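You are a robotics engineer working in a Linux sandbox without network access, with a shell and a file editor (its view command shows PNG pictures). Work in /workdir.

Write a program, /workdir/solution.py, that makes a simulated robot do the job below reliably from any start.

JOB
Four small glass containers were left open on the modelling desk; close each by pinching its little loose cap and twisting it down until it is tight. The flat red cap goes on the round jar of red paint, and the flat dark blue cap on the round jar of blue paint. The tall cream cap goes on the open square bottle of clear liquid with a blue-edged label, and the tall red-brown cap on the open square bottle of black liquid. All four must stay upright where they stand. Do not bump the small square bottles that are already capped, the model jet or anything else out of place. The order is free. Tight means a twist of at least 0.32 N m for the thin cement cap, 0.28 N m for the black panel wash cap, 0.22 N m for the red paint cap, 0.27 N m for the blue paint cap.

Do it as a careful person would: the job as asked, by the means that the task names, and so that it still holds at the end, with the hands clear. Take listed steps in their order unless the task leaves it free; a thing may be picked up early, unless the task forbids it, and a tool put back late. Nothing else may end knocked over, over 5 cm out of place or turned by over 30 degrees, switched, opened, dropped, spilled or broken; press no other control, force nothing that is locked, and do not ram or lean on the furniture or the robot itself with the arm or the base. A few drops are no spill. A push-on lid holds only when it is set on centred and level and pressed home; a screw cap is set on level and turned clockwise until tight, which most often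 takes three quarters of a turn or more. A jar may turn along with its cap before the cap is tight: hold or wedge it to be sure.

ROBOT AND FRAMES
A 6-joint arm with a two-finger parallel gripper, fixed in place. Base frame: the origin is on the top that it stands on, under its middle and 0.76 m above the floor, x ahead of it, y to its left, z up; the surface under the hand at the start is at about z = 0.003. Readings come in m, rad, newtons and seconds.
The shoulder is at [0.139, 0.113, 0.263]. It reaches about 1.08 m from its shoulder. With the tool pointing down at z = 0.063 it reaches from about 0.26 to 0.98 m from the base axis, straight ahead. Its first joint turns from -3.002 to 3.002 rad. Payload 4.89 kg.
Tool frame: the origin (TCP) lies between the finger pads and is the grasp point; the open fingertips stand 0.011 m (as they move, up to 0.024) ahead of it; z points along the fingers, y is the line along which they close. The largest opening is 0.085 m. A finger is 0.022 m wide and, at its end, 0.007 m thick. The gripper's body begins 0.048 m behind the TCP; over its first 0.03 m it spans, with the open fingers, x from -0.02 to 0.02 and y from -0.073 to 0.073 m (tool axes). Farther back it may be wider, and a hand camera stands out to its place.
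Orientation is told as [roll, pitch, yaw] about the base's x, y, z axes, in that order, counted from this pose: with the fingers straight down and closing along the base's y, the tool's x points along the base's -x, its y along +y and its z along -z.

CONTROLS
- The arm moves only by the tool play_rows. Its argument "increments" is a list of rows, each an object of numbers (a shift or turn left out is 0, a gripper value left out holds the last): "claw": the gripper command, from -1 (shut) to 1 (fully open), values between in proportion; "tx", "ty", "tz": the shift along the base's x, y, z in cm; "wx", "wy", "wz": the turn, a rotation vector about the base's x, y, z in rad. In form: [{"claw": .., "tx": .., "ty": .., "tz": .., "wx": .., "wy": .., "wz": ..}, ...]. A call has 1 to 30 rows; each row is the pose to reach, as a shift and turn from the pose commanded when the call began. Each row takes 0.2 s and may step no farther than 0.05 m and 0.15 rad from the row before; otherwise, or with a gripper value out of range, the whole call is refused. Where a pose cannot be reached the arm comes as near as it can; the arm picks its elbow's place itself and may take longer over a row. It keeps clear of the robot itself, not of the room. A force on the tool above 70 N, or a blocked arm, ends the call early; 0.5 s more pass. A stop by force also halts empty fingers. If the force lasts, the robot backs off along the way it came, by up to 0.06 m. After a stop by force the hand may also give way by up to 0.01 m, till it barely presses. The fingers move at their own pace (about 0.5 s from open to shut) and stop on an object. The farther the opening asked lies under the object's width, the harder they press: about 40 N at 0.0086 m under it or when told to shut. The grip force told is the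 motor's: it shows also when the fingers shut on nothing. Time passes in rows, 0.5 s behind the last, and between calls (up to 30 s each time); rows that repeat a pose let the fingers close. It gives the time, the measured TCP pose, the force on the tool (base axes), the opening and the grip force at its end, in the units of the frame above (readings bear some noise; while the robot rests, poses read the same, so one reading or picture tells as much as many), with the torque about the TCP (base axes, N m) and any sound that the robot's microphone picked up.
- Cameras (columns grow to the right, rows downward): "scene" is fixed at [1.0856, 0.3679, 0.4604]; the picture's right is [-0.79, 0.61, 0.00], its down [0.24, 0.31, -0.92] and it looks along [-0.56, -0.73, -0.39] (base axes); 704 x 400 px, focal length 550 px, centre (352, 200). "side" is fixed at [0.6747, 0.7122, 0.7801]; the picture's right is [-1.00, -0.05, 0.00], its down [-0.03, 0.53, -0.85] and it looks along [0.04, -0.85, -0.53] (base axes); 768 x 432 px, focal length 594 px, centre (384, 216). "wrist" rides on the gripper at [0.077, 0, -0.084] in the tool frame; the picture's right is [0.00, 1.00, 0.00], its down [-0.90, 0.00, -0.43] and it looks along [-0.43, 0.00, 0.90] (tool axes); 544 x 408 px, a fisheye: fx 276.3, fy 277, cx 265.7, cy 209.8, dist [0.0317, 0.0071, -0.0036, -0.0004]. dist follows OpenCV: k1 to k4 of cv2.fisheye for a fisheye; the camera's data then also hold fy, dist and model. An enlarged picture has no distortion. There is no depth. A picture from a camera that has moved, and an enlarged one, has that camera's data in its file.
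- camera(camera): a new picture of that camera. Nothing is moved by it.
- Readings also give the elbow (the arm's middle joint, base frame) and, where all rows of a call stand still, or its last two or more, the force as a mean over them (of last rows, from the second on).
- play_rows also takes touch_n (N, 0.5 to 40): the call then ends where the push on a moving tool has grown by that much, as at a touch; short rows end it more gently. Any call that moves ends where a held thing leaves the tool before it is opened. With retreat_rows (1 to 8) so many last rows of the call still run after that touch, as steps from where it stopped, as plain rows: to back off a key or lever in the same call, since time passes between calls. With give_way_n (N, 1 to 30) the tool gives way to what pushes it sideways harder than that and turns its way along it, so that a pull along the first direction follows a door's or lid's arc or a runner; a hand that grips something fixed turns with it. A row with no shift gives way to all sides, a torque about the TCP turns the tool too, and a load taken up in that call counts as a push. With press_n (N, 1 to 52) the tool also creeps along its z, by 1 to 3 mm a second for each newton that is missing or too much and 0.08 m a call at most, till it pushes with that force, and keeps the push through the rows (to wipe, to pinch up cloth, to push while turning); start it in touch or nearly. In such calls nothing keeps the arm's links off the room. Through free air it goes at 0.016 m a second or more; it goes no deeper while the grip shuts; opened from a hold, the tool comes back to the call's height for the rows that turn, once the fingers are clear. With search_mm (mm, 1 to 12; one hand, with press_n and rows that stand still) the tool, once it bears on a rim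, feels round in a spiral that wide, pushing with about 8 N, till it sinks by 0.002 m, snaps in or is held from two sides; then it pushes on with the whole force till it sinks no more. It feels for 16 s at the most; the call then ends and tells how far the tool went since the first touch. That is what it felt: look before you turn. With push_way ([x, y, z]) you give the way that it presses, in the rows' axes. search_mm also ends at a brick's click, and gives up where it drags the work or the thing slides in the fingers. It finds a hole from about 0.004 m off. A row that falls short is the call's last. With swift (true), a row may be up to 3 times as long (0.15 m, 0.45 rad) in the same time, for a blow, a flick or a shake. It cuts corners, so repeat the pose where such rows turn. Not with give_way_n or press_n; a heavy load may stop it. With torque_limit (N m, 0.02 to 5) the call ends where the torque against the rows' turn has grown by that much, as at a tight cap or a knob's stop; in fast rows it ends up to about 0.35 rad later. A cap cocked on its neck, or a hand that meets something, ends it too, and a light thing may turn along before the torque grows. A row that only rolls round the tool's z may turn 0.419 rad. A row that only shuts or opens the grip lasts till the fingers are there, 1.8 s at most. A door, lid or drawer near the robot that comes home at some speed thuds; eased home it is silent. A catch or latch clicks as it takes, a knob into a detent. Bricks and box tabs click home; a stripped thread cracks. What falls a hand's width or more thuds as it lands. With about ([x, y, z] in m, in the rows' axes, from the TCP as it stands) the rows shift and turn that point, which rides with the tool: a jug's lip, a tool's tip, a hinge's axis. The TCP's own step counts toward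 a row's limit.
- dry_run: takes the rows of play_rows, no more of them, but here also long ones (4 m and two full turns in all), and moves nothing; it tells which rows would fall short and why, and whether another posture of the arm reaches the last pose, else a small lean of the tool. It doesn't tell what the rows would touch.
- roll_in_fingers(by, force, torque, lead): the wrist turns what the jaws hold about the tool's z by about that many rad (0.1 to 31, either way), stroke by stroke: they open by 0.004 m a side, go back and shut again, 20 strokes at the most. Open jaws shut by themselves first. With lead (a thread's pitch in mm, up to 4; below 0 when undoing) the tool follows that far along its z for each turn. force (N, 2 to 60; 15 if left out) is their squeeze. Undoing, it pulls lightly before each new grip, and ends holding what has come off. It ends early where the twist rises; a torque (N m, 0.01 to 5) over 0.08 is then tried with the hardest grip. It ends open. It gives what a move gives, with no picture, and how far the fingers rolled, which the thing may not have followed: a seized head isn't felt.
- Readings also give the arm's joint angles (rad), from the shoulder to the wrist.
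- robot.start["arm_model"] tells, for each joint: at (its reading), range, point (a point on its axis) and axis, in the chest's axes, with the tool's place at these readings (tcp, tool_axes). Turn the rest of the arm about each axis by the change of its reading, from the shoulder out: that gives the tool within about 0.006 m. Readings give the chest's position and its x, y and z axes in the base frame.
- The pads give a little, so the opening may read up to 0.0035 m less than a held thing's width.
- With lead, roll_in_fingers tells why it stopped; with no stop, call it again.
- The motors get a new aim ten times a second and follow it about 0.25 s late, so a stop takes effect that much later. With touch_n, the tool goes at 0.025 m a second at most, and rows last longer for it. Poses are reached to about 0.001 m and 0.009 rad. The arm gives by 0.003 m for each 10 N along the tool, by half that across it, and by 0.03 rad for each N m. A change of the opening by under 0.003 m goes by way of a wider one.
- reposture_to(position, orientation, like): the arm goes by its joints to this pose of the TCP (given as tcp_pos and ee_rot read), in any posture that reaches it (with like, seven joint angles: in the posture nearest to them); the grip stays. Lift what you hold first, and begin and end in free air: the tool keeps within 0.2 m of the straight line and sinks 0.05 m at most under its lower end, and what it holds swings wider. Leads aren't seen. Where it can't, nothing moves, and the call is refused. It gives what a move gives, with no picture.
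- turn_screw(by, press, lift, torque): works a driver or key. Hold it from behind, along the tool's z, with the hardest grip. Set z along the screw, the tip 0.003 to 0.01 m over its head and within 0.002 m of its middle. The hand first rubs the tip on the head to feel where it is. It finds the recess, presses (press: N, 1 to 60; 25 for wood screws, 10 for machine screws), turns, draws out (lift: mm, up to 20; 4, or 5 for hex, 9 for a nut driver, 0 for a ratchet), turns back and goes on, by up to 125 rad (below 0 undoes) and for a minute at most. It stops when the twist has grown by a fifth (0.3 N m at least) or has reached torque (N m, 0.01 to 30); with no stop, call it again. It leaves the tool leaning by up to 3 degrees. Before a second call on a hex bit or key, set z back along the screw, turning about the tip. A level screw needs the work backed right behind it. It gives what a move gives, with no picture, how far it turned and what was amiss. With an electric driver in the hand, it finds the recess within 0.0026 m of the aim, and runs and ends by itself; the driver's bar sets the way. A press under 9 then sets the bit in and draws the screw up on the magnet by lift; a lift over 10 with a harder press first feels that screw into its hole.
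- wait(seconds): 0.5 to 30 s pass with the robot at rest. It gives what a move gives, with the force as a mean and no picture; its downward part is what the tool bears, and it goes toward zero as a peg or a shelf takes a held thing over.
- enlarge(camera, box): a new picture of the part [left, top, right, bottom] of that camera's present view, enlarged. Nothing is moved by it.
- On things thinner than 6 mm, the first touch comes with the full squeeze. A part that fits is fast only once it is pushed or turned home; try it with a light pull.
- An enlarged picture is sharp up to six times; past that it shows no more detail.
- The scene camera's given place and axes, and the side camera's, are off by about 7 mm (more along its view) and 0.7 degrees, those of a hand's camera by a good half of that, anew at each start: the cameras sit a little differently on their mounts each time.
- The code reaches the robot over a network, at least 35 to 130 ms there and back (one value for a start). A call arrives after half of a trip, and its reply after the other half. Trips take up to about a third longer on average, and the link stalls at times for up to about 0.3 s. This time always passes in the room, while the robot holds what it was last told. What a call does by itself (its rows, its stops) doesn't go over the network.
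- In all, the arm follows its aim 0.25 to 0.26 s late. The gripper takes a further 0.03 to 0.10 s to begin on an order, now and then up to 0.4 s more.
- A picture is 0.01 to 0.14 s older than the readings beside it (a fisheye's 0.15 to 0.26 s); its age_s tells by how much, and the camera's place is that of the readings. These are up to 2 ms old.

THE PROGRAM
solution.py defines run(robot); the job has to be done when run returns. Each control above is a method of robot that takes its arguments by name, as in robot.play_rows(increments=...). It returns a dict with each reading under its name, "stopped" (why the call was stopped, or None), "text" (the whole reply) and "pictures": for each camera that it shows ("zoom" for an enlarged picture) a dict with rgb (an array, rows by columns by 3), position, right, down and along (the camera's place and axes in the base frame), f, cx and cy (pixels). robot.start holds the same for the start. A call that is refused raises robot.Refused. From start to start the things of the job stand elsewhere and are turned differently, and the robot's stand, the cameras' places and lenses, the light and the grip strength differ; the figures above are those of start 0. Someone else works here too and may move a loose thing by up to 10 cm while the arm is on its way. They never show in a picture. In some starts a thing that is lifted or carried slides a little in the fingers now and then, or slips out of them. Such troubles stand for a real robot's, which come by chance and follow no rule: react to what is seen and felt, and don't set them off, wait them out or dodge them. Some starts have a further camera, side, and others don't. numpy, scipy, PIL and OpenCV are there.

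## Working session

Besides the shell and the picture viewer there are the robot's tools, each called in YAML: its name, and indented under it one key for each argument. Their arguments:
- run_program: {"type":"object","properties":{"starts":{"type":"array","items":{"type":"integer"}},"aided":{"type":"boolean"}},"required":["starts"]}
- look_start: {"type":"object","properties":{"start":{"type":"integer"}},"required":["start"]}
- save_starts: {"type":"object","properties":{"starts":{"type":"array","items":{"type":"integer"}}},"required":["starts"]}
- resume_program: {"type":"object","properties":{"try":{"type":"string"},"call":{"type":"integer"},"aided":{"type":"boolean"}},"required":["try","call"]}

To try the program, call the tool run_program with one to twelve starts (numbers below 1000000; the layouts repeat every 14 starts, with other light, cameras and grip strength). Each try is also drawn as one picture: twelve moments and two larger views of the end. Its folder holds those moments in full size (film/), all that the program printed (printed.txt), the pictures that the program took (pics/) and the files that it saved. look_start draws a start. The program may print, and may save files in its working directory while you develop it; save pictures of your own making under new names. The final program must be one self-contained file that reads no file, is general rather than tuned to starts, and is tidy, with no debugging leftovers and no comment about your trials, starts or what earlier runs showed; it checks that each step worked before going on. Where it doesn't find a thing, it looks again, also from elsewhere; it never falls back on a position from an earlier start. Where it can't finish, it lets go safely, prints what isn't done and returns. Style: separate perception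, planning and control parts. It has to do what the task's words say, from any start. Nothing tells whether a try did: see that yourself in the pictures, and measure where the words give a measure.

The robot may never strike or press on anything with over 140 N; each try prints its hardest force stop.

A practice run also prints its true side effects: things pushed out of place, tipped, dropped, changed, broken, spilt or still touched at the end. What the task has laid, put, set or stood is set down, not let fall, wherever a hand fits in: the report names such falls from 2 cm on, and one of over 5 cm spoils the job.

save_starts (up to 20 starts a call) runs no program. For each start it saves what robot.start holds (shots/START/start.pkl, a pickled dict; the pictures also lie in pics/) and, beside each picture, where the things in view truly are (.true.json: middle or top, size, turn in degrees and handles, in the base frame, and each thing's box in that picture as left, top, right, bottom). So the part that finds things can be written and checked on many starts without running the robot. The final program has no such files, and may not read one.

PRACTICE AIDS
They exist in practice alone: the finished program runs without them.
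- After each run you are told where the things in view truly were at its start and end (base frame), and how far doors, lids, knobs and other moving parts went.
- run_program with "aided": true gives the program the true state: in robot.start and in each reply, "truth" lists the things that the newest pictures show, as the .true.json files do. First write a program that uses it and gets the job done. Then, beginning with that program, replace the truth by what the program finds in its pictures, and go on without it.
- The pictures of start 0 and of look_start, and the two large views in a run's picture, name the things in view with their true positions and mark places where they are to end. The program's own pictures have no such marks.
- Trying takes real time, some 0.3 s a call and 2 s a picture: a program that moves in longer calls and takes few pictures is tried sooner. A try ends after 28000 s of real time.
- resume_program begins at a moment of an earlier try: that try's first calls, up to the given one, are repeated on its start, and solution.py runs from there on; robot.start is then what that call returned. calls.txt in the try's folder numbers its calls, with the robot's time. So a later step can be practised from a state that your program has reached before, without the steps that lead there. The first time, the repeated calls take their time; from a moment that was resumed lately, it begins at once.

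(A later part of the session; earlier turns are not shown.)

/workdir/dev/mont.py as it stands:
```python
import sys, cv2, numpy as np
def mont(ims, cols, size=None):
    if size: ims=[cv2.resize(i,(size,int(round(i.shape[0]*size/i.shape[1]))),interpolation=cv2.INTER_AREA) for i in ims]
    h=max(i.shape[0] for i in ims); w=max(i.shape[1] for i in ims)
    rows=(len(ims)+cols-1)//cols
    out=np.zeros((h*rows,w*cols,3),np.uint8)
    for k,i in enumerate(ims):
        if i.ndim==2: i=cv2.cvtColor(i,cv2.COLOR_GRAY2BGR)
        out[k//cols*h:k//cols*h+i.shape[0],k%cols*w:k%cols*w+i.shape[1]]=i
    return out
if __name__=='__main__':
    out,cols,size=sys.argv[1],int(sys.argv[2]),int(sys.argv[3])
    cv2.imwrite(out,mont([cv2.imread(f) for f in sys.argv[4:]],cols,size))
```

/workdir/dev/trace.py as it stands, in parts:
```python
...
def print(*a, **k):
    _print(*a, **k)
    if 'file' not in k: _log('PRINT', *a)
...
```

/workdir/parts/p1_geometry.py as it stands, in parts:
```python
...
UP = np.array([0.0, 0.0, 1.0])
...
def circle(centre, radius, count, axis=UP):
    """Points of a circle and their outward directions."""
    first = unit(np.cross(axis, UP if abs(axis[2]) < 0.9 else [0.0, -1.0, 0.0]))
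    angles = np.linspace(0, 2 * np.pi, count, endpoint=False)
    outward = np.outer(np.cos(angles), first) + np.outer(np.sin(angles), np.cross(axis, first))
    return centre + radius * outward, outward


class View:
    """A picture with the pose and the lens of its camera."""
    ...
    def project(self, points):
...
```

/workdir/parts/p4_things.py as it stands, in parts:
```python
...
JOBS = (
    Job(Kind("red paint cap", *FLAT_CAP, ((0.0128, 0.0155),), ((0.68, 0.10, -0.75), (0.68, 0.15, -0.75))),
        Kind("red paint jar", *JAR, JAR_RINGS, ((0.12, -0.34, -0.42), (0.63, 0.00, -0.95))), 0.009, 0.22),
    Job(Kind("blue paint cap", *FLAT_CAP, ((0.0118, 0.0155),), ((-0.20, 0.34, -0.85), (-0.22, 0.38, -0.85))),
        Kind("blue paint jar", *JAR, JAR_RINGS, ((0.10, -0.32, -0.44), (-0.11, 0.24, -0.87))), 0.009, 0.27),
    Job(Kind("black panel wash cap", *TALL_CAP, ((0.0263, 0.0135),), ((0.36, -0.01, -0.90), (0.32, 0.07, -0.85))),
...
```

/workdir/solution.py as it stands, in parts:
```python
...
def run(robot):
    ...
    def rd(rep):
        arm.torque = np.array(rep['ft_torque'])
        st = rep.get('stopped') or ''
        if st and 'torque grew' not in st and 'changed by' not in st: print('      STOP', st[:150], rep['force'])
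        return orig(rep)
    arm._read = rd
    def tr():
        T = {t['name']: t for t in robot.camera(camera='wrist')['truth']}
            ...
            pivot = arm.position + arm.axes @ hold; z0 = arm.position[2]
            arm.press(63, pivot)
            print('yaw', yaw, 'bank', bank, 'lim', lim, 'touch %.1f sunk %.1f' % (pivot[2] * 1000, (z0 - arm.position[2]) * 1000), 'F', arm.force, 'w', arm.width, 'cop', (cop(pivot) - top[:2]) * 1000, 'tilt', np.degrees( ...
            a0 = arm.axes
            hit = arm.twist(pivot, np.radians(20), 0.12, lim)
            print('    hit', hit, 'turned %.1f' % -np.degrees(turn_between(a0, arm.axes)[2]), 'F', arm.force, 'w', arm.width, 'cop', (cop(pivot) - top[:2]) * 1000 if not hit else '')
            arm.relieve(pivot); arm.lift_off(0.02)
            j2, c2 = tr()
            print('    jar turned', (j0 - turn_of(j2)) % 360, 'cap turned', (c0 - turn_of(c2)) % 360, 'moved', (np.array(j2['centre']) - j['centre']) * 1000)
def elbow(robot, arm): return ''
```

resume_program:
  try: "runs/011_start2"
  call: 105
  aided: true

```text
start 2: the program ran to its end; ended at 405 s after 196 calls; force stops 0; side effects: none; picture: runs/025_start2/film.png
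truly, at the start (base frame, m): black panel wash middle [0.735, -0.45, 0.028], turned -29.0 degrees; thin cement middle [0.831, -0.459, 0.028], turned 71.0 degrees; red paint jar middle [0.782, -0.384, 0.024], turned 73.0 degrees; blue paint jar middle [0.89, -0.33, 0.024], turned 180.0 degrees; grey panel wash middle [0.6, -0.43, 0.028], turned -150.0 degrees; port wing middle [0.567, -0.087, 0.072], turned -138.0 degrees; cockpit canopy middle [0.64, -0.044, 0.012], turned 172.0 degrees; missile pylon middle [0.72, -0.105, 0.031], turned -136.0 degrees; red paint cap middle [0.8, -0.04, 0.012], turned 180.0 degrees; port wheel middle [0.613, -0.144, 0.035], turned -150.0 degrees; desk lamp shade middle [0.395, -0.19, 0.283], turned to 0.0 degrees (shut 0.0, open 45.0); model jet middle [0.686, -0.159, 0.075], turned -150.0 degrees; port tailplane middle [0.519, -0.177, 0.061], turned to 0.0 degrees (shut 0.0, open 16.0); work mat middle [0.679, -0.148, 0.004], turned 180.0 degrees; turntable plate middle [0.697, -0.162, 0.02], turned to -0.0 degrees (shut 0.0, open 360.0); paint turntable middle [0.697, -0.162, 0.009], turned -180.0 degrees
truly, at the end (base frame, m): black panel wash middle [0.736, -0.448, 0.028], turned -31.0 degrees; thin cement middle [0.831, -0.459, 0.028], turned 71.0 degrees; red paint jar middle [0.782, -0.384, 0.024], turned 73.0 degrees; blue paint jar middle [0.887, -0.32, 0.024], turned 43.0 degrees; grey panel wash middle [0.6, -0.43, 0.028], turned -150.0 degrees; blue paint cap middle [0.887, -0.32, 0.042], turned 69.0 degrees; airbrush stand middle [0.967, -0.35, 0.039], turned -180.0 degrees; lid middle [0.938, -0.288, 0.016], turned 11.0 degrees; airbrush trigger middle [0.986, -0.347, 0.1], slid to -0.0 (shut 0.0, open 0.003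); airbrush middle [1.004, -0.337, 0.089], turned -151.0 degrees; lid middle [0.966, -0.289, 0.016], turned 7.0 degrees; grey oil tube middle [0.928, -0.236, 0.01], turned 11.0 degrees; mixing cup middle [0.895, -0.423, 0.028], turned 180.0 degrees; black oil tube middle [0.959, -0.237, 0.01], turned 7.0 degrees; lid middle [0.994, -0.284, 0.016], turned 4.0 degrees; levelling thinner middle [0.978, -0.432, 0.087], turned -138.0 degrees
truly, parts that move: desk lamp shade turns from 0 (shut) to 45 (open) degrees: 0 at the start, 0 to 0 on the way, 0 at the end; port tailplane turns from 0 (shut) to 16 (open) degrees: 0 at the start, 0 to 0 on the way, 0 at the end; turntable plate turns from 0 (shut) to 360 (open) degrees: -0 at the start, -0 to -0 on the way, -0 at the end; airbrush trigger slides from 0 (shut) to 3 (open) mm: -0 at the start, -0 to -0 on the way, -0 at the end
[ 0.4 -0.4  0.1] 
    hit False turned 20.2 F [-0.3 -1.3 63.5] w 0.0 cop [-1.9  1.9]
    jar turned 15.0 cap turned 20.0 moved [-1.  0.  0.]
yaw 0 bank 4 lim 0.3 touch 48.5 sunk 1.6 F [ 0.1  1.4 63.4] w 0.0 cop [ 0.5 -0. ] tilt [-0.1 -0.1 -0.2] 
    hit True turned 7.3 F [-0.3  1.4  7.9] w 0.0 cop 
    jar turned 6.0 cap turned 6.0 moved [-1.  1.  0.]
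yaw 0 bank 4 lim 0.315 touch 48.4 sunk 1.1 F [ 0.3  0.9 62.5] w 0.0 cop [-0.2  0.5] tilt [ 0.1 -0.2  0. ] 
    hit True turned 6.2 F [0.  0.  7.2] w 0.0 cop 
    jar turned 8.0 cap turned 8.0 moved [-1.  1.  0.]
yaw 0 bank 4 lim 0.33 touch 48.5 sunk 1.6 F [-0.5 -0.2 63.4] w 0.0 cop [-1.   1.2] tilt [-0.1 -0.6  0.1] 
    hit True turned 17.3 F [-0.2  1.5  6.9] w 0.0 cop 
    jar turned 18.0 cap turned 17.0 moved [-1.  0.  0.]
yaw 0 bank 0 lim 0.3 touch 48.3 sunk 1.1 F [-0.8  0.7 61.7] w 0.0 cop [-1.3 -0.7] tilt [-0.3 -0.5  0.2] 
    hit True turned 3.7 F [-1.7 -0.6  5.9] w 0.0 cop 
    jar turned 6.0 cap turned 7.0 moved [0. 0. 0.]
yaw 0 bank 0 lim 0.315 touch 48.5 sunk 1.5 F [-0.3  0.3 63.5] w 0.0 cop [1.  0.7] tilt [-0.  -0.1 -0.1] 
    hit True turned 5.2 F [-0.4  0.   7.7] w 0.0 cop 
    jar turned 6.0 cap turned 6.0 moved [0. 1. 0.]
yaw 0 bank 0 lim 0.33 touch 48.5 sunk 1.6 F [-1.4  1.7 61.7] w 0.0 cop [-0.  -0.8] tilt [ 0.   0.  -0.2] 
    hit False turned 19.9 F [ 0.5  0.7 59.6] w 0.0 cop [-0.8 -0.7]
    jar turned 19.0 cap turned 19.0 moved [-1.  0.  0.]
yaw 70 bank 12 lim 0.3 touch 48.9 sunk 1.5 F [-1.1  0.4 62.6] w 0.0 cop [-0.8  0.5] tilt [-0.1 -0.5  0.1] 
    hit True turned 3.6 F [-0.8 -0.2  7.2] w 0.0 cop 
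    jar turned 6.0 cap turned 6.0 moved [0. 1. 0.]
yaw 70 bank 12 lim 0.315 touch 49.0 sunk 1.9 F [-1.   0.8 63.8] w 0.0 cop [-1.9  0.9] tilt [-0.2  0.2  0. ] 
    hit True turned 6.1 F [-0.6  0.9  7.7] w 0.0 cop 
    jar turned 8.0 cap turned 7.0 moved [0. 0. 0.]
yaw 70 bank 12 lim 0.33 touch 49.0 sunk 1.8 F [-0.7  0.9 63. ] w 0.0 cop [-0.6  0.8] tilt [ 0.1 -0.1 -0.2] 
    hit True turned 12.7 F [-1.3  0.6  7.6] w 0.0 cop 
    jar turned 13.0 cap turned 14.0 moved [3. 0. 0.]
yaw 70 bank -2 lim 0.3 touch 48.4 sunk 1.4 F [-0.6  0.4 62.1] w 0.0 cop [ 1.7 -1.1] tilt [-0.1 -0.1  0. ] 
    hit True turned 3.2 F [-0.7 -0.2  7.7] w 0.0 cop 
    jar turned 6.0 cap turned 6.0 moved [-1.  1.  0.]
yaw 70 bank -2 lim 0.315 touch 48.6 sunk 1.8 F [ 0.3 -0.6 62.8] w 0.0 cop [ 0.4 -0.2] tilt [-0.1 -0.7  0.4] 
    hit True turned 6.1 F [0.2 0.5 6.9] w 0.0 cop 
    jar turned 9.0 cap turned 9.0 moved [0. 0. 0.]
```

```bash
cd /workdir
cat > dev/t25.py <<'E'
import sys; sys.path.insert(0,'dev')
from load import *
import pickle,glob
def held(n):
    out=[]
    for tag,name,rgb,d,pos,axes,foot,t in pickle.load(open(f'runs/023_start{n}/held.pkl','rb')):
        v=View.__new__(View); v.__dict__.update(d); v.rgb=rgb; v.clear=np.ones(rgb.shape[:2],bool)
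        out.append((tag,next(j.cap for j in JOBS if j.cap.name==name),v,pos,axes,foot,t))
    return out
if __name__=='__main__':
    ims=[]
    for n in (4,13):
        for tag,cap,v,pos,axes,foot,t in held(n):
            im=v.rgb.copy()
            for h in (0,cap.height):
                for p in v.project(circle(foot+h*UP,cap.radius,40)[0]): cv2.circle(im,tuple(int(x) for x in p),2,(0,255,0),-1)
            im=cv2.resize(im,(320,320),interpolation=cv2.INTER_AREA); cv2.putText(im,f'{n} {tag} t{t["tilt"]}',(4,16),0,0.55,(255,255,0),2); ims.append(im)
    cv2.imwrite('tmp/held.png',np.vstack([np.hstack(ims[i:i+4]) for i in range(0,16,4)])[...,::-1])
E
python dev/t25.py
```

```text
(no output)
```

View /workdir/tmp/held.png

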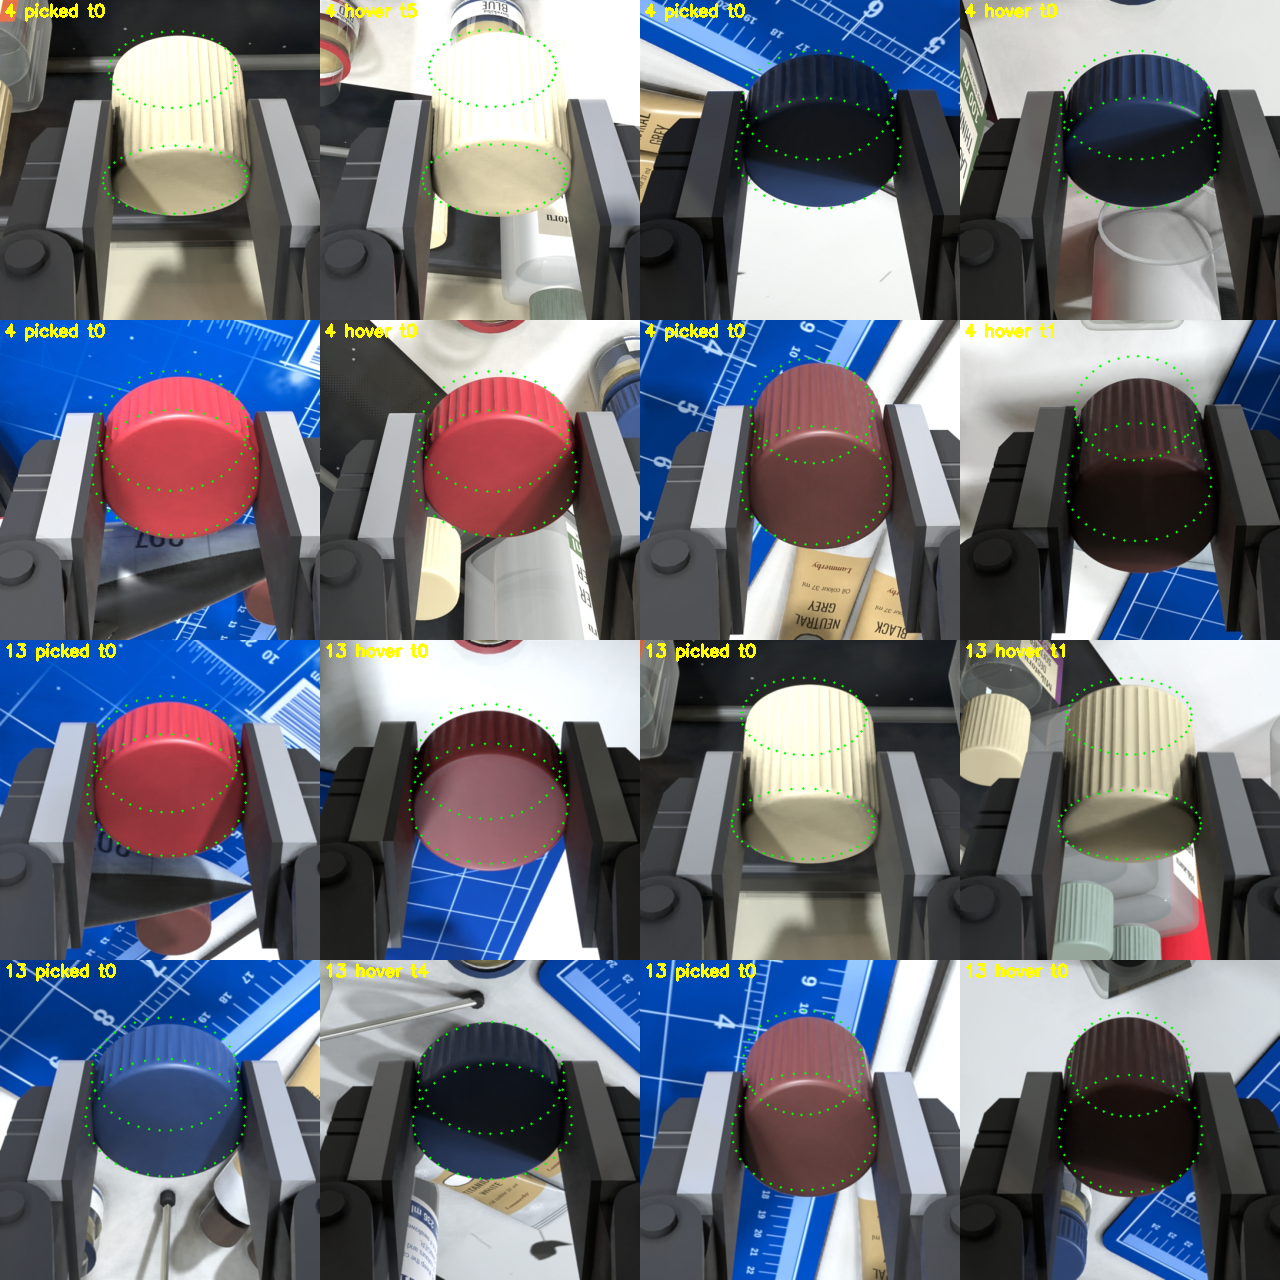

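```bash
cd /workdir && cat > dev/seton.py <<'E'
import sys,re,numpy as np
def vec(s,k): 
    m=re.search(k+r' \[([^\]]*)\]',s); return np.array(m.group(1).split(),float)
for d in sys.argv[1:]:
    L=open(d+'/trace.txt').read().split('\n'); print('==',d)
    for i,l in enumerate(L):
        if 'held hover' not in l: continue
        nm=l.split()[4]; off=vec(l,'axes'); j=next(k for k in range(i,len(L)) if 'touch [' in L[k])
        st=re.search(r'pitch (\S+) sweep (\S+)',next(x for x in L[i:] if ' down ' in x)).groups()
        t=vec(L[j],'touch')[2]-off[2]; z0=vec(L[j-1],' p')[2]; out=[]; strokes=[]; 
        k=j+1
        while 'gap' not in L[k] and 'PRINT' not in L[k]:
            if ' p [' in L[k]: out.append(('S' if 'hole' in L[k] else 'p')+'%.1f'%(z0-vec(L[k],' p')[2]))
            k+=1
        last=None
        while k<len(L) and ' fit ' not in L[k]:
            if ' press p' in L[k]: last=L[k]
            if ' twist p' in L[k]:
                r=lambda s: float(re.search(r'roll (\S+)',s).group(1))
                strokes.append('%d%s'%(r(L[k])-r(last),'!' if 'torque' in L[k] else ''))
            k+=1
        print('%-5s'%nm,'p%s'%st[0],'true touch-rim %.1f'%(t-(45 if nm in('red','blue') else 53)),' '.join(out),'|',' '.join(strokes),'| gap',re.findall(r'gap (\S+)',' '.join(L[j:k]))[-1])
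E
python dev/seton.py runs/023* | head -c 6000
```

```text
== runs/023_start0
thin  p-24 true touch-rim 0.4 p3.9 p4.0 | 141 140 141 141 3! 1! | gap 2.9
red   p-8 true touch-rim -0.1 p0.3 S5.3 | 60 59 59 59 60 45! | gap 0.2
black p-4 true touch-rim -3.7 p0.0 | 60 61 61 61 61 61 61 61 39! | gap -0.0
blue  p-4 true touch-rim 0.4 p0.1 S5.4 | 132 133 84! | gap 0.7
== runs/023_start10
thin  p-24 true touch-rim -0.5 p4.1 p4.0 | 97 97 97 97 97 76! | gap -3.0
blue  p-8 true touch-rim -5.6 p0.1 p-0.1 | 62 62 62 62 62 46! | gap -1.2
red   p0 true touch-rim -0.2 p5.1 p5.2 | 90 90 90 75! | gap -1.1
black p0 true touch-rim -4.5 p0.0 | 130 130 130 130 2! | gap -0.3
== runs/023_start13
red   p-4 true touch-rim -2.3 p0.3 p0.3 | 2! 5! | gap -5.6
thin  p-24 true touch-rim -4.2 p0.1 p0.1 | 139 140 139 140! | gap -1.0
blue  p-8 true touch-rim -0.6 p0.1 S4.8 | 133 134 87! | gap -1.0
black p0 true touch-rim -4.2 p0.1 | 129 131 130 127! | gap -2.1
== runs/023_start3
thin  p-20 true touch-rim -4.3 p0.1 p0.1 | 139 139 139 138! 0! | gap 1.2
red   p0 true touch-rim -5.3 p0.4 p0.4 | 130 130 88! | gap -3.9
black p0 true touch-rim -0.1 p3.9 p4.0 | 129 130 130 130 8! | gap -2.6
blue  p0 true touch-rim -1.0 p5.0 p5.2 p5.2 | 130 130 83! | gap -1.9
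== runs/023_start4
thin  p-24 true touch-rim 1.2 p0.0 p4.1 p4.2 p4.2 | 65 65 65 65 66 66 66 65 53! | gap -0.2
blue  p-12 true touch-rim -5.2 p0.2 p0.2 | 62 63 63 63 62 47! | gap 0.1
red   p-4 true touch-rim -0.6 p4.9 p5.1 | 92 91 91 74! | gap -2.2
black p0 true touch-rim -4.3 p0.1 | 90 90 90 90 90 68! | gap -6.3
== runs/023_start5
thin  p-24 true touch-rim -3.9 p0.0 p0.1 | 141 141 106! 140 | gap -0.1
red   p12 true touch-rim -0.1 p0.4 S5.2 | 37 37 37 36 37 37 37 36 24! | gap -3.2
black p8 true touch-rim -3.4 p0.1 p0.1 | 84 85 84 85 85 64! | gap -0.9
blue  p-4 true touch-rim -4.7 p0.1 p0.1 | 132 132 85! 2! | gap 2.0
== runs/023_start6
red   p-12 true touch-rim -0.7 p4.9 p5.4 p5.4 | 41 41 42 41 41 42 41 41 23! | gap -1.2
thin  p-28 true touch-rim -0.9 p0.1 p0.1 S4.3 | 142 142 141 142! | gap 0.3
blue  p-8 true touch-rim 0.3 p5.2 p5.2 p5.3 | 62 62 62 62 61 46! | gap -0.4
black p0 true touch-rim -0.5 p3.8 p3.8 | 129 130 130 127! | gap -0.5
== runs/023_start8
thin  p-8 true touch-rim 0.2 p3.9 p3.9 | 134 134 134 129! | gap -0.5
red   p0 true touch-rim -5.4 p0.2 | 90 90 90 73! | gap -0.2
blue  p-4 true touch-rim -5.5 p0.1 p0.1 | 132 132 82! | gap -1.0
black p0 true touch-rim -4.2 p0.1 | 130 130 130 130 6! | gap 0.7
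== runs/023_start9
thin  p-20 true touch-rim -4.2 p0.0 p0.0 | 140 140 139 139 1! 0! | gap 1.7
blue  p0 true touch-rim -5.8 p0.1 p0.2 | 60 60 60 60 60 44! 1! | gap 1.9
red   p0 true touch-rim -0.2 p0.4 S5.5 | 90 90 90 74! 2! | gap 2.4
black p0 true touch-rim -3.9 p0.0 p0.0 | 90 90 90 89 91 68! | gap -0.9
```

```bash
cd /workdir
cp runs/024_start2/solution.py solution.py && python - <<'E'
s=open('/workdir/solution.py').read()
s=s.replace("arm.torque = np.array(rep['ft_torque']); return orig(rep)","""arm.torque = np.array(rep['ft_torque'])
        st = rep.get('stopped') or ''
        if st and 'torque grew' not in st and 'changed by' not in st:
            import inspect; print('      STOP', [f.function for f in inspect.stack(0)[2:5]], st[:110], 'before', arm.force, arm.position * 1000, 'after', rep['force'], np.array(rep['tcp_pos']) * 1000, [l for l in rep['text'].split('\\n') if 'hardest' in l or 'peak' in l])
        return orig(rep)""")
s=s.replace("print('    jar turned'","0 and print('    jar turned'")
open('/workdir/solution.py','w').write(s)
E
grep -c "" runs/024_start2/calls.txt; grep -v -E "play_rows$|camera$" runs/024_start2/calls.txt | head
```

```text
253
```

resume_program:
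  try: "runs/011_start2"
  call: 105
  aided: true

```text
start 2: the program ran to its end; ended at 359 s after 160 calls; force stops 4, the hardest at 70 N; side effects: none; picture: runs/026_start2/film.png
truly, at the start (base frame, m): black panel wash middle [0.735, -0.45, 0.028], turned -29.0 degrees; thin cement middle [0.831, -0.459, 0.028], turned 71.0 degrees; red paint jar middle [0.782, -0.384, 0.024], turned 73.0 degrees; blue paint jar middle [0.89, -0.33, 0.024], turned 180.0 degrees; grey panel wash middle [0.6, -0.43, 0.028], turned -150.0 degrees; port wing middle [0.567, -0.087, 0.072], turned -138.0 degrees; cockpit canopy middle [0.64, -0.044, 0.012], turned 172.0 degrees; missile pylon middle [0.72, -0.105, 0.031], turned -136.0 degrees; red paint cap middle [0.8, -0.04, 0.012], turned 180.0 degrees; port wheel middle [0.613, -0.144, 0.035], turned -150.0 degrees; desk lamp shade middle [0.395, -0.19, 0.283], turned to 0.0 degrees (shut 0.0, open 45.0); model jet middle [0.686, -0.159, 0.075], turned -150.0 degrees; port tailplane middle [0.519, -0.177, 0.061], turned to 0.0 degrees (shut 0.0, open 16.0); work mat middle [0.679, -0.148, 0.004], turned 180.0 degrees; turntable plate middle [0.697, -0.162, 0.02], turned to -0.0 degrees (shut 0.0, open 360.0); paint turntable middle [0.697, -0.162, 0.009], turned -180.0 degrees
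truly, at the end (base frame, m): black panel wash middle [0.736, -0.448, 0.028], turned -31.0 degrees; thin cement middle [0.831, -0.459, 0.028], turned 71.0 degrees; red paint jar middle [0.782, -0.384, 0.024], turned 73.0 degrees; blue paint jar middle [0.891, -0.324, 0.024], turned 27.0 degrees; grey panel wash middle [0.6, -0.43, 0.028], turned -150.0 degrees; blue paint cap middle [0.891, -0.324, 0.042], turned 52.0 degrees; airbrush stand middle [0.967, -0.35, 0.039], turned -180.0 degrees; lid middle [0.938, -0.288, 0.016], turned 11.0 degrees; airbrush trigger middle [0.986, -0.347, 0.1], slid to -0.0 (shut 0.0, open 0.003); airbrush middle [1.004, -0.337, 0.089], turned -151.0 degrees; lid middle [0.966, -0.289, 0.016], turned 7.0 degrees; grey oil tube middle [0.928, -0.236, 0.01], turned 11.0 degrees; mixing cup middle [0.895, -0.423, 0.028], turned 180.0 degrees; black oil tube middle [0.959, -0.237, 0.01], turned 7.0 degrees; lid middle [0.994, -0.284, 0.016], turned 4.0 degrees; levelling thinner middle [0.978, -0.432, 0.087], turned -138.0 degrees
truly, parts that move: desk lamp shade turns from 0 (shut) to 45 (open) degrees: 0 at the start, 0 to 0 on the way, 0 at the end; port tailplane turns from 0 (shut) to 16 (open) degrees: 0 at the start, 0 to 0 on the way, 0 at the end; turntable plate turns from 0 (shut) to 360 (open) degrees: -0 at the start, -0 to -0 on the way, -0 at the end; airbrush trigger slides from 0 (shut) to 3 (open) mm: -0 at the start, -0 to -0 on the way, -0 at the end
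    71.5] after [0.3, 0.9, 6.8] [ 891.2 -330.1   72.2] ['hardest press of base, trunk or arm so far: 78 N', 'stops so far: 9, the hardest at 99 N']
yaw 0 bank 4 lim 0.285 touch 48.0 sunk 0.4 F [0.3 0.9 6.8] w 0.0 cop [ -2.8 -11.2] tilt [-1.3 -0.3  0.3] 
    hit False turned 19.8 F [1.2 0.4 6.6] w 0.0 cop [-2.  -6.4]
yaw 0 bank 4 lim 0.31 touch 48.0 sunk 1.4 F [ 0.1  0.5 63.4] w 0.0 cop [ 0.1 -6.6] tilt [-1.2 -0.2 -0.4] 
    hit False turned 19.9 F [ 3.1 -4.7 52.8] w 0.0 cop [-5.9 -4.4]
yaw 0 bank 0 lim 0.285 touch 48.3 sunk 1.2 F [ 0.   0.1 63. ] w 0.0 cop [-0.7  1.3] tilt [ 0.1 -0.3  0. ] 
    hit True turned 2.8 F [-0.5  0.5  6.4] w 0.0 cop 
yaw 0 bank 0 lim 0.31 touch 48.4 sunk 1.2 F [-0.5 -0.3 63.3] w 0.0 cop [-0.1 -0. ] tilt [-0.2  0.  -0.1] 
    hit True turned 4.9 F [-0.7  1.   5.9] w 0.0 cop 
      STOP ['_ramp', 'press', 'run'] stopped in row 2: the force on the tool passed its limit at 70 N (the readings are from after the stop); the c before [ 1.  -1.7 59.9] [ 891.2 -323.7   70.9] after [0.8, 1.3, 7.2] [ 891.8 -324.1   72. ] ['hardest press of base, trunk or arm so far: 78 N', 'stops so far: 10, the hardest at 99 N']
yaw 70 bank 10 lim 0.285 touch 47.7 sunk 0.8 F [0.8 1.3 7.2] w 0.0 cop [ 2.9 -4.1] tilt [-1.  -1.3 -0.1] 
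    hit False turned 20.1 F [0.8 0.2 6.5] w 0.0 cop [2.9 1. ]
yaw 70 bank 10 lim 0.31 touch 47.6 sunk 1.8 F [-1.3  0.9 64.3] w 0.0 cop [ 3.2 -0.6] tilt [-0.4 -1.2 -0.1] 
    hit True turned 13.3 F [-0.6 -0.2  7. ] w 0.0 cop 
      STOP ['_ramp', 'press', 'run'] stopped in row 3: the force on the tool passed its limit at 70 N (the readings are from after the stop); the c before [ 1.3 -1.1 50.4] [ 884.2 -320.    71.5] after [-0.5, 0.0, 6.2] [ 884.6 -320.4   72.3] ['hardest press of base, trunk or arm so far: 78 N', 'stops so far: 11, the hardest at 99 N']
yaw 70 bank -2 lim 0.285 touch 48.1 sunk 0.3 F [-0.5  0.   6.2] w 0.0 cop [-5.1  8.1] tilt [-0.1  0.3  0. ] 
    hit False turned 20.0 F [ 0.7 -0.7  7.2] w 0.0 cop [-12.2  -5.3]
      STOP ['_ramp', 'press', 'run'] stopped in row 3: the force on the tool passed its limit at 70 N (the readings are from after the stop); the c before [ 0.4 -0.1 58.6] [ 884.7 -320.7   71.4] after [-0.5, 0.6, 6.7] [ 885.1 -321.1   72.3] ['hardest press of base, trunk or arm so far: 78 N', 'stops so far: 12, the hardest at 99 N']
yaw 70 bank -2 lim 0.31 touch 48.3 sunk 0.4 F [-0.5  0.6  6.7] w 0.0 cop [-4.1  1.2] tilt [ 0.1 -0.   0. ] 
    hit False turned 20.0 F [ 0.6 -0.5  7. ] w 0.0 cop [-4.6  2.2]
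```

```bash
cd /workdir && ls && wc -l parts/*.py dev/*.py | tail -50 && cat build.sh && cat parts/p0_head.py parts/p1_geometry.py
```

```text
__pycache__
build.sh
data
dev
parts
pics
runs
shots
solution.py
start0
tmp
    21 dev/e13.py
    50 dev/e14.py
    50 dev/e15.py
    39 dev/e16.py
    45 dev/e17.py
    41 dev/e2.py
    21 dev/e3.py
    25 dev/e4.py
    26 dev/e5.py
    36 dev/e6.py
    21 dev/e7.py
    21 dev/e8.py
    21 dev/e9.py
    15 dev/flexfit.py
    26 dev/handcheck.py
    50 dev/lampfit.py
    40 dev/lampfit2.py
    59 dev/lib0.py
    46 dev/load.py
    13 dev/mont.py
    22 dev/seton.py
    24 dev/t1.py
    11 dev/t10.py
     7 dev/t11.py
    14 dev/t12.py
    22 dev/t13.py
    10 dev/t14.py
    13 dev/t15.py
    10 dev/t16.py
    12 dev/t17.py
     8 dev/t18.py
    16 dev/t19.py
     9 dev/t2.py
    17 dev/t20.py
     9 dev/t21.py
    11 dev/t22.py
    14 dev/t23.py
    21 dev/t24.py
    18 dev/t25.py
    11 dev/t3.py
    12 dev/t4.py
    21 dev/t5.py
    18 dev/t6.py
    21 dev/t7.py
    15 dev/t8.py
    13 dev/t9.py
    19 dev/tight.py
    69 dev/trace.py
    10 dev/v1.py
  2737 total
cd /workdir; cat parts/p*.py $@ > solution.py; python -m py_compile solution.py
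"""Puts the four loose caps on their containers and twists them tight."""

import itertools
from contextlib import suppress
from dataclasses import dataclass, replace

import cv2
import numpy as np
from scipy import ndimage
from scipy.optimize import least_squares
from scipy.sparse import coo_matrix
from scipy.sparse.csgraph import connected_components
from scipy.spatial import cKDTree
from scipy.spatial.transform import Rotation


# ======================================================================================
# Geometry: rotations, cameras, and the shapes of the arm and the hand
# ======================================================================================

UP = np.array([0.0, 0.0, 1.0])
FINGERS_DOWN = np.diag([-1.0, 1.0, -1.0])
FULL_OPENING = 0.085


def unit(v):
    v = np.asarray(v, float)
    return v / np.maximum(np.linalg.norm(v, axis=-1, keepdims=True), 1e-12)


def wrap(angle):
    return (angle + np.pi) % (2 * np.pi) - np.pi


def dot(a, b):
    return (a * b).sum(-1)


def turn(vector):
    vector = np.asarray(vector, float)
    return Rotation.from_rotvec(vector.reshape(-1, 3)).as_matrix().reshape(vector.shape + (3,))


def turn_between(a, b):
    """The rotation vector that takes the axes a to the axes b."""
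    return Rotation.from_matrix(b @ a.T).as_rotvec()


def heading(angle):
    return np.stack([np.cos(angle), np.sin(angle), np.zeros_like(angle)], -1)


def tool_axes(yaw, pitch=0.0, bank=0.0):
    """Fingers down and the camera looking along yaw, leant within the pads' plane (pitch) and across it (bank)."""
    about_x, about_y, about_z = (turn(np.multiply.outer(angle, axis)) for angle, axis in zip((bank, pitch, yaw), np.eye(3)))
    return about_z @ FINGERS_DOWN @ about_x @ about_y


def at_height(point, z):
    return np.array([point[0], point[1], z])


def circle(centre, radius, count, axis=UP):
    """Points of a circle and their outward directions."""
    first = unit(np.cross(axis, UP if abs(axis[2]) < 0.9 else [0.0, -1.0, 0.0]))
    angles = np.linspace(0, 2 * np.pi, count, endpoint=False)
    outward = np.outer(np.cos(angles), first) + np.outer(np.sin(angles), np.cross(axis, first))
    return centre + radius * outward, outward


class View:
    """A picture with the pose and the lens of its camera."""

    def __init__(self, picture, hand=None):
        self.rgb = np.ascontiguousarray(picture["rgb"])
        self.given_position = np.array(picture["position"], float)
        axes = np.array([picture["right"], picture["down"], picture["along"]], float).T
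        self.given_axes = Rotation.from_matrix(axes).as_matrix()
        self.position, self.axes = self.given_position, self.given_axes
        self.focal = np.array([picture["f"], picture.get("fy", picture["f"])], float)
        self.dist = np.array(picture["dist"], float) if picture.get("model") == "fisheye" else None
        self.centre = np.array([picture["cx"], picture["cy"]], float) - 0.5
        self.size = np.array(self.rgb.shape[1::-1])
        self.clear = np.ones(self.rgb.shape[:2], bool) if hand is None else ~self._hidden_by(*hand)

    def _hidden_by(self, position, axes, opening):
        """The pixels that show the hand, what is between its fingers, or the rim of the lens."""
        pixels = self.pixels()
        rays, lens = self.rays(pixels) @ axes, (self.position - position) @ axes
        hidden = np.linalg.norm(pixels - self.centre, axis=-1) > (np.inf if self.dist is None else 1.08 * self.focal[0])
        for _, x, _, y, z in hand_boxes(opening):
            if 0 < x < lens[0]:
                points = lens + rays * (x + 0.002 - lens[0]) / np.minimum(rays[..., :1], -1e-6)
                hidden |= (abs(points[..., 1]) < y + 0.003) & (points[..., 2] < z + 0.004)
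        return hidden

    def hide(self, centres, radii):
        """Marks what lies behind these balls as not seen."""
        clear = self.clear.astype(np.uint8)
        for centre, radius in zip(centres, radii):
            depth = (centre - self.position) @ self.axes[:, 2]
            if depth > radius:
                cv2.circle(clear, self.project(centre).astype(int), int(self.focal[0] * radius / depth) + 6, 0, -1)
        self.clear = clear > 0
        return self

    def pixels(self):
        return np.stack(np.meshgrid(*map(np.arange, self.size)), -1)

    def remount(self, correction):
        """Applies a shift and a turn, in the camera's own axes, to its given pose."""
        self.position = self.given_position + self.given_axes @ correction[:3]
        self.axes = self.given_axes @ turn(correction[3:6])
        return self

    def _bend(self, angle):
        k, square = self.dist, angle * angle
        return 1 + square * (k[0] + square * (k[1] + square * (k[2] + square * k[3])))

    def project(self, points):
        local = (np.asarray(points) - self.position) @ self.axes
        across, depth = local[..., :2], local[..., 2:]
        if self.dist is None:
            plane = across / np.maximum(depth, 1e-4)
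        else:
            radius = np.hypot(across[..., :1], across[..., 1:]) + 1e-9
            angle = np.minimum(np.arctan2(radius, depth), 1.5)
            plane = across / radius * angle * self._bend(angle)
        return plane * self.focal + self.centre

    def local_rays(self, pixels):
        plane = (np.asarray(pixels, float) - self.centre) / self.focal
        if self.dist is None:
            return unit(np.concatenate([plane, np.ones_like(plane[..., :1])], -1))
        radius = np.hypot(plane[..., :1], plane[..., 1:]) + 1e-9
        angle = radius
        for _ in range(6):
            angle = radius / self._bend(angle)
        return np.concatenate([plane / radius * np.sin(angle), np.cos(angle)], -1)

    def rays(self, pixels):
        return self.local_rays(pixels) @ self.axes.T

    def on_level(self, pixels, z):
        rays = self.rays(pixels)
        return self.position + rays * (z - self.position[2]) / np.minimum(rays[..., 2:], -0.02)

    def inside(self, pixels, border=0):
        return ((pixels >= border) & (pixels <= self.size - 1 - border)).all(-1)


def sample(image, pixels):
    """Bilinear values of an image at an array of pixels."""
    pixels = np.asarray(pixels, np.float32)
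    flat = pixels.reshape(-1, 2)
    padded = np.resize(flat, (-(-len(flat) // 256), 256, 2))
    values = cv2.remap(image, padded, None, cv2.INTER_LINEAR, borderMode=cv2.BORDER_REPLICATE)
    return values.reshape((-1,) + image.shape[2:])[:len(flat)].reshape(pixels.shape[:-1] + image.shape[2:])


def knuckle(opening):
    """Tool y and z of the pivot that carries a finger."""
    swing = opening / 2 - 0.0057
    return 0.0132 + swing, np.sqrt(0.0575 ** 2 - swing ** 2) - 0.0775


def tip_ahead(opening):
    """How far the fingertips stand ahead of the TCP."""
    return knuckle(opening)[1] + 0.0445


def hand_boxes(opening):
    """The hand as boxes (x from, x to, |y| from, |y| to, z of the front) that reach back to the wrist."""
    y, z = knuckle(opening)
    pad = opening / 2
    elbow_y = 0.060 + 0.09 * opening
    links = [(y + 0.024 + share * (elbow_y - y - 0.018), z - 0.001 - 0.040 * max(share - 0.25, 0))
             for share in (0.0, 0.25, 0.5, 0.75, 1.0)]
    return np.array([(-0.011, 0.011, pad, pad + 0.0075, z + 0.0445),
                     (-0.011, 0.011, pad, pad + 0.0140, z + 0.0390),
                     (-0.020, 0.020, pad, y + 0.0080, z + 0.0080),
                     (-0.020, 0.020, 0.0, y + 0.0080, -0.048),
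                     (-0.020, 0.020, 0.0, 0.045, -0.060),
                     (-0.038, 0.038, 0.0, 0.038, -0.088),
                     (-0.056, 0.0, 0.0, 0.020, -0.074),
                     (0.060, 0.102, 0.0, 0.018, -0.076)]
                    + [(-0.015, 0.015, pad, outer, front) for outer, front in links])


def hand_clearance(points, position, axes, boxes):
    """The least distance from the hand's boxes to any of the points (x, y, z, doubt), with its doubt added."""
    x, y, z = np.float32((points[:, :3] - position) @ axes).T
    back, front, inner, outer, ahead = np.float32(boxes).T[:, :, None]
    dx = np.maximum(np.maximum(back - x, x - front), 0)
    dy = np.maximum(np.maximum(inner - abs(y), abs(y) - outer), 0)
    dz = np.maximum(z - ahead, 0)
    return (np.sqrt((dx * dx + dy * dy + dz * dz).min(0)) + points[:, 3]).min(initial=1.0)


HAND_BALLS = np.array([(0, 0, -0.125, 0.040), (0, 0, -0.090, 0.042), (-0.042, 0, -0.098, 0.030),
                       (0.082, 0, -0.097, 0.024), (0.052, 0, -0.115, 0.016), (0, 0, 0.010, 0.022)]
                      + [(0, side * y, z, radius) for side in (-1, 1) for y, z, radius in
                         ((0.052, -0.078, 0.018), (0.040, -0.045, 0.024), (0.018, -0.020, 0.024), (0.020, 0.010, 0.016))])


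class Linkage:
    """Closed-form kinematics of the arm with its elbow up, sized from the arm's own model.

    A posture is (x, y, z of the TCP, lean about x, lean about y, angle of the last joint).
    """

    def __init__(self, start):
        model = start["arm_model"]
        chest, chest_axes = np.array(start["chest position"]), np.array(start["chest axes"]).T
        base, shoulder, _, elbow, wrist1, wrist2, wrist3 = np.array(model["point"]) @ chest_axes.T + chest
        left = chest_axes @ model["axis"][1]
        link = chest_axes @ model["axis"][5]
        wrist3 = wrist2 + link * ((wrist3 - wrist2) @ link)
        self.base = base
        self.offsets = [(point - base) @ left for point in (shoulder, elbow, wrist2)]
        self.upper_arm = np.linalg.norm(np.cross(elbow - shoulder, left))
        self.forearm = np.linalg.norm(wrist1 - elbow)
        self.wrist = np.linalg.norm(wrist3 - wrist2)
        self.hand = np.linalg.norm(chest_axes @ model["tcp"] + chest - wrist3)
        self.roll_limit = min(abs(end) for end in model["range"][6]) - 0.2

    def _joints(self, position, along):
        """Points and axes of the six joints, and the slack left in the arm's reach."""
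        wrist3 = position - self.hand * along
        out = wrist3 - self.base
        aside = np.arcsin(np.minimum(self.offsets[2] / np.hypot(out[..., 0], out[..., 1]), 1.0))
        left = heading(np.arctan2(out[..., 1], out[..., 0]) - aside + np.pi / 2)
        link = unit(np.cross(along, left))
        wrist2 = wrist3 - self.wrist * link
        wrist1 = wrist2 - (self.offsets[2] - self.offsets[1]) * left
        root = self.base + self.offsets[1] * left
        span = np.linalg.norm(wrist1 - root, axis=-1, keepdims=True)
        ahead = (wrist1 - root) / span
        part = (self.upper_arm ** 2 - self.forearm ** 2 + span ** 2) / (2 * span)
        elbow = root + part * ahead + np.sqrt(np.maximum(self.upper_arm ** 2 - part ** 2, 0)) * np.cross(ahead, left)
        slack = np.minimum(self.upper_arm + self.forearm - span, span - 0.12)[..., 0]
        return (self.base, self.base + self.offsets[0] * left, elbow, wrist1, wrist2, wrist3), \
               (UP, left, left, left, link, along), slack

    def _roll(self, position, axes):
        left = self._joints(position, axes[..., 2])[1][1]
        return np.arctan2(dot(np.cross(left, axes[..., 1]), axes[..., 2]), dot(left, axes[..., 1]))

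    def posture(self, position, axes):
        tilt = np.cross(-UP, axes[..., 2])
        lean = unit(tilt) * np.arctan2(np.linalg.norm(tilt, axis=-1), -axes[..., 2, 2])[..., None]
        return np.concatenate([position, lean[..., :2], self._roll(position, axes)[..., None]], -1)

    def pose(self, posture):
        position, axes = posture[..., :3], turn(posture[..., 3:] * [1, 1, 0]) @ FINGERS_DOWN
        return position, axes @ turn((posture[..., 5] - self._roll(position, axes))[..., None] * UP)

    def balls(self, position, axes):
        """Centres and radii of balls that cover the arm and the hand, and the slack left in the reach."""
        (_, shoulder, elbow, wrist1, wrist2, wrist3), (_, left, _, _, link, along), slack = \
            self._joints(position, axes[..., 2])
        outer_elbow = elbow + (self.offsets[0] - self.offsets[1]) * left
        forearm = elbow + 0.09 * unit(wrist1 - elbow)
        tubes = ((shoulder, outer_elbow, 0.059, 0.059, 9), (outer_elbow + 0.015 * left, elbow, 0.060, 0.060, 6),
                 (elbow, forearm, 0.060, 0.042, 4), (forearm, wrist1, 0.041, 0.041, 12),
                 (wrist1 - 0.036 * left, wrist2, 0.041, 0.042, 7), (wrist2 - 0.020 * link, wrist3, 0.043, 0.043, 4),
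                 (wrist3 - 0.020 * along, wrist3 + 0.085 * along, 0.043, 0.043, 4))
        centres = [np.linspace(a, b, count, axis=-2) for a, b, _, _, count in tubes]
        radii = [np.linspace(first, last, count) for _, _, first, last, count in tubes]
        hand = position[..., None, :] + HAND_BALLS[:, :3] @ np.swapaxes(axes, -1, -2)
        return np.concatenate(centres + [hand], -2), np.concatenate(radii + [HAND_BALLS[:, 3]]), slack

    def jacobian(self, position, axes):
        points, joint_axes, _ = self._joints(position, axes[:, 2])
        return np.vstack([np.cross(joint_axes, position - np.array(points)).T, np.transpose(joint_axes)])
```

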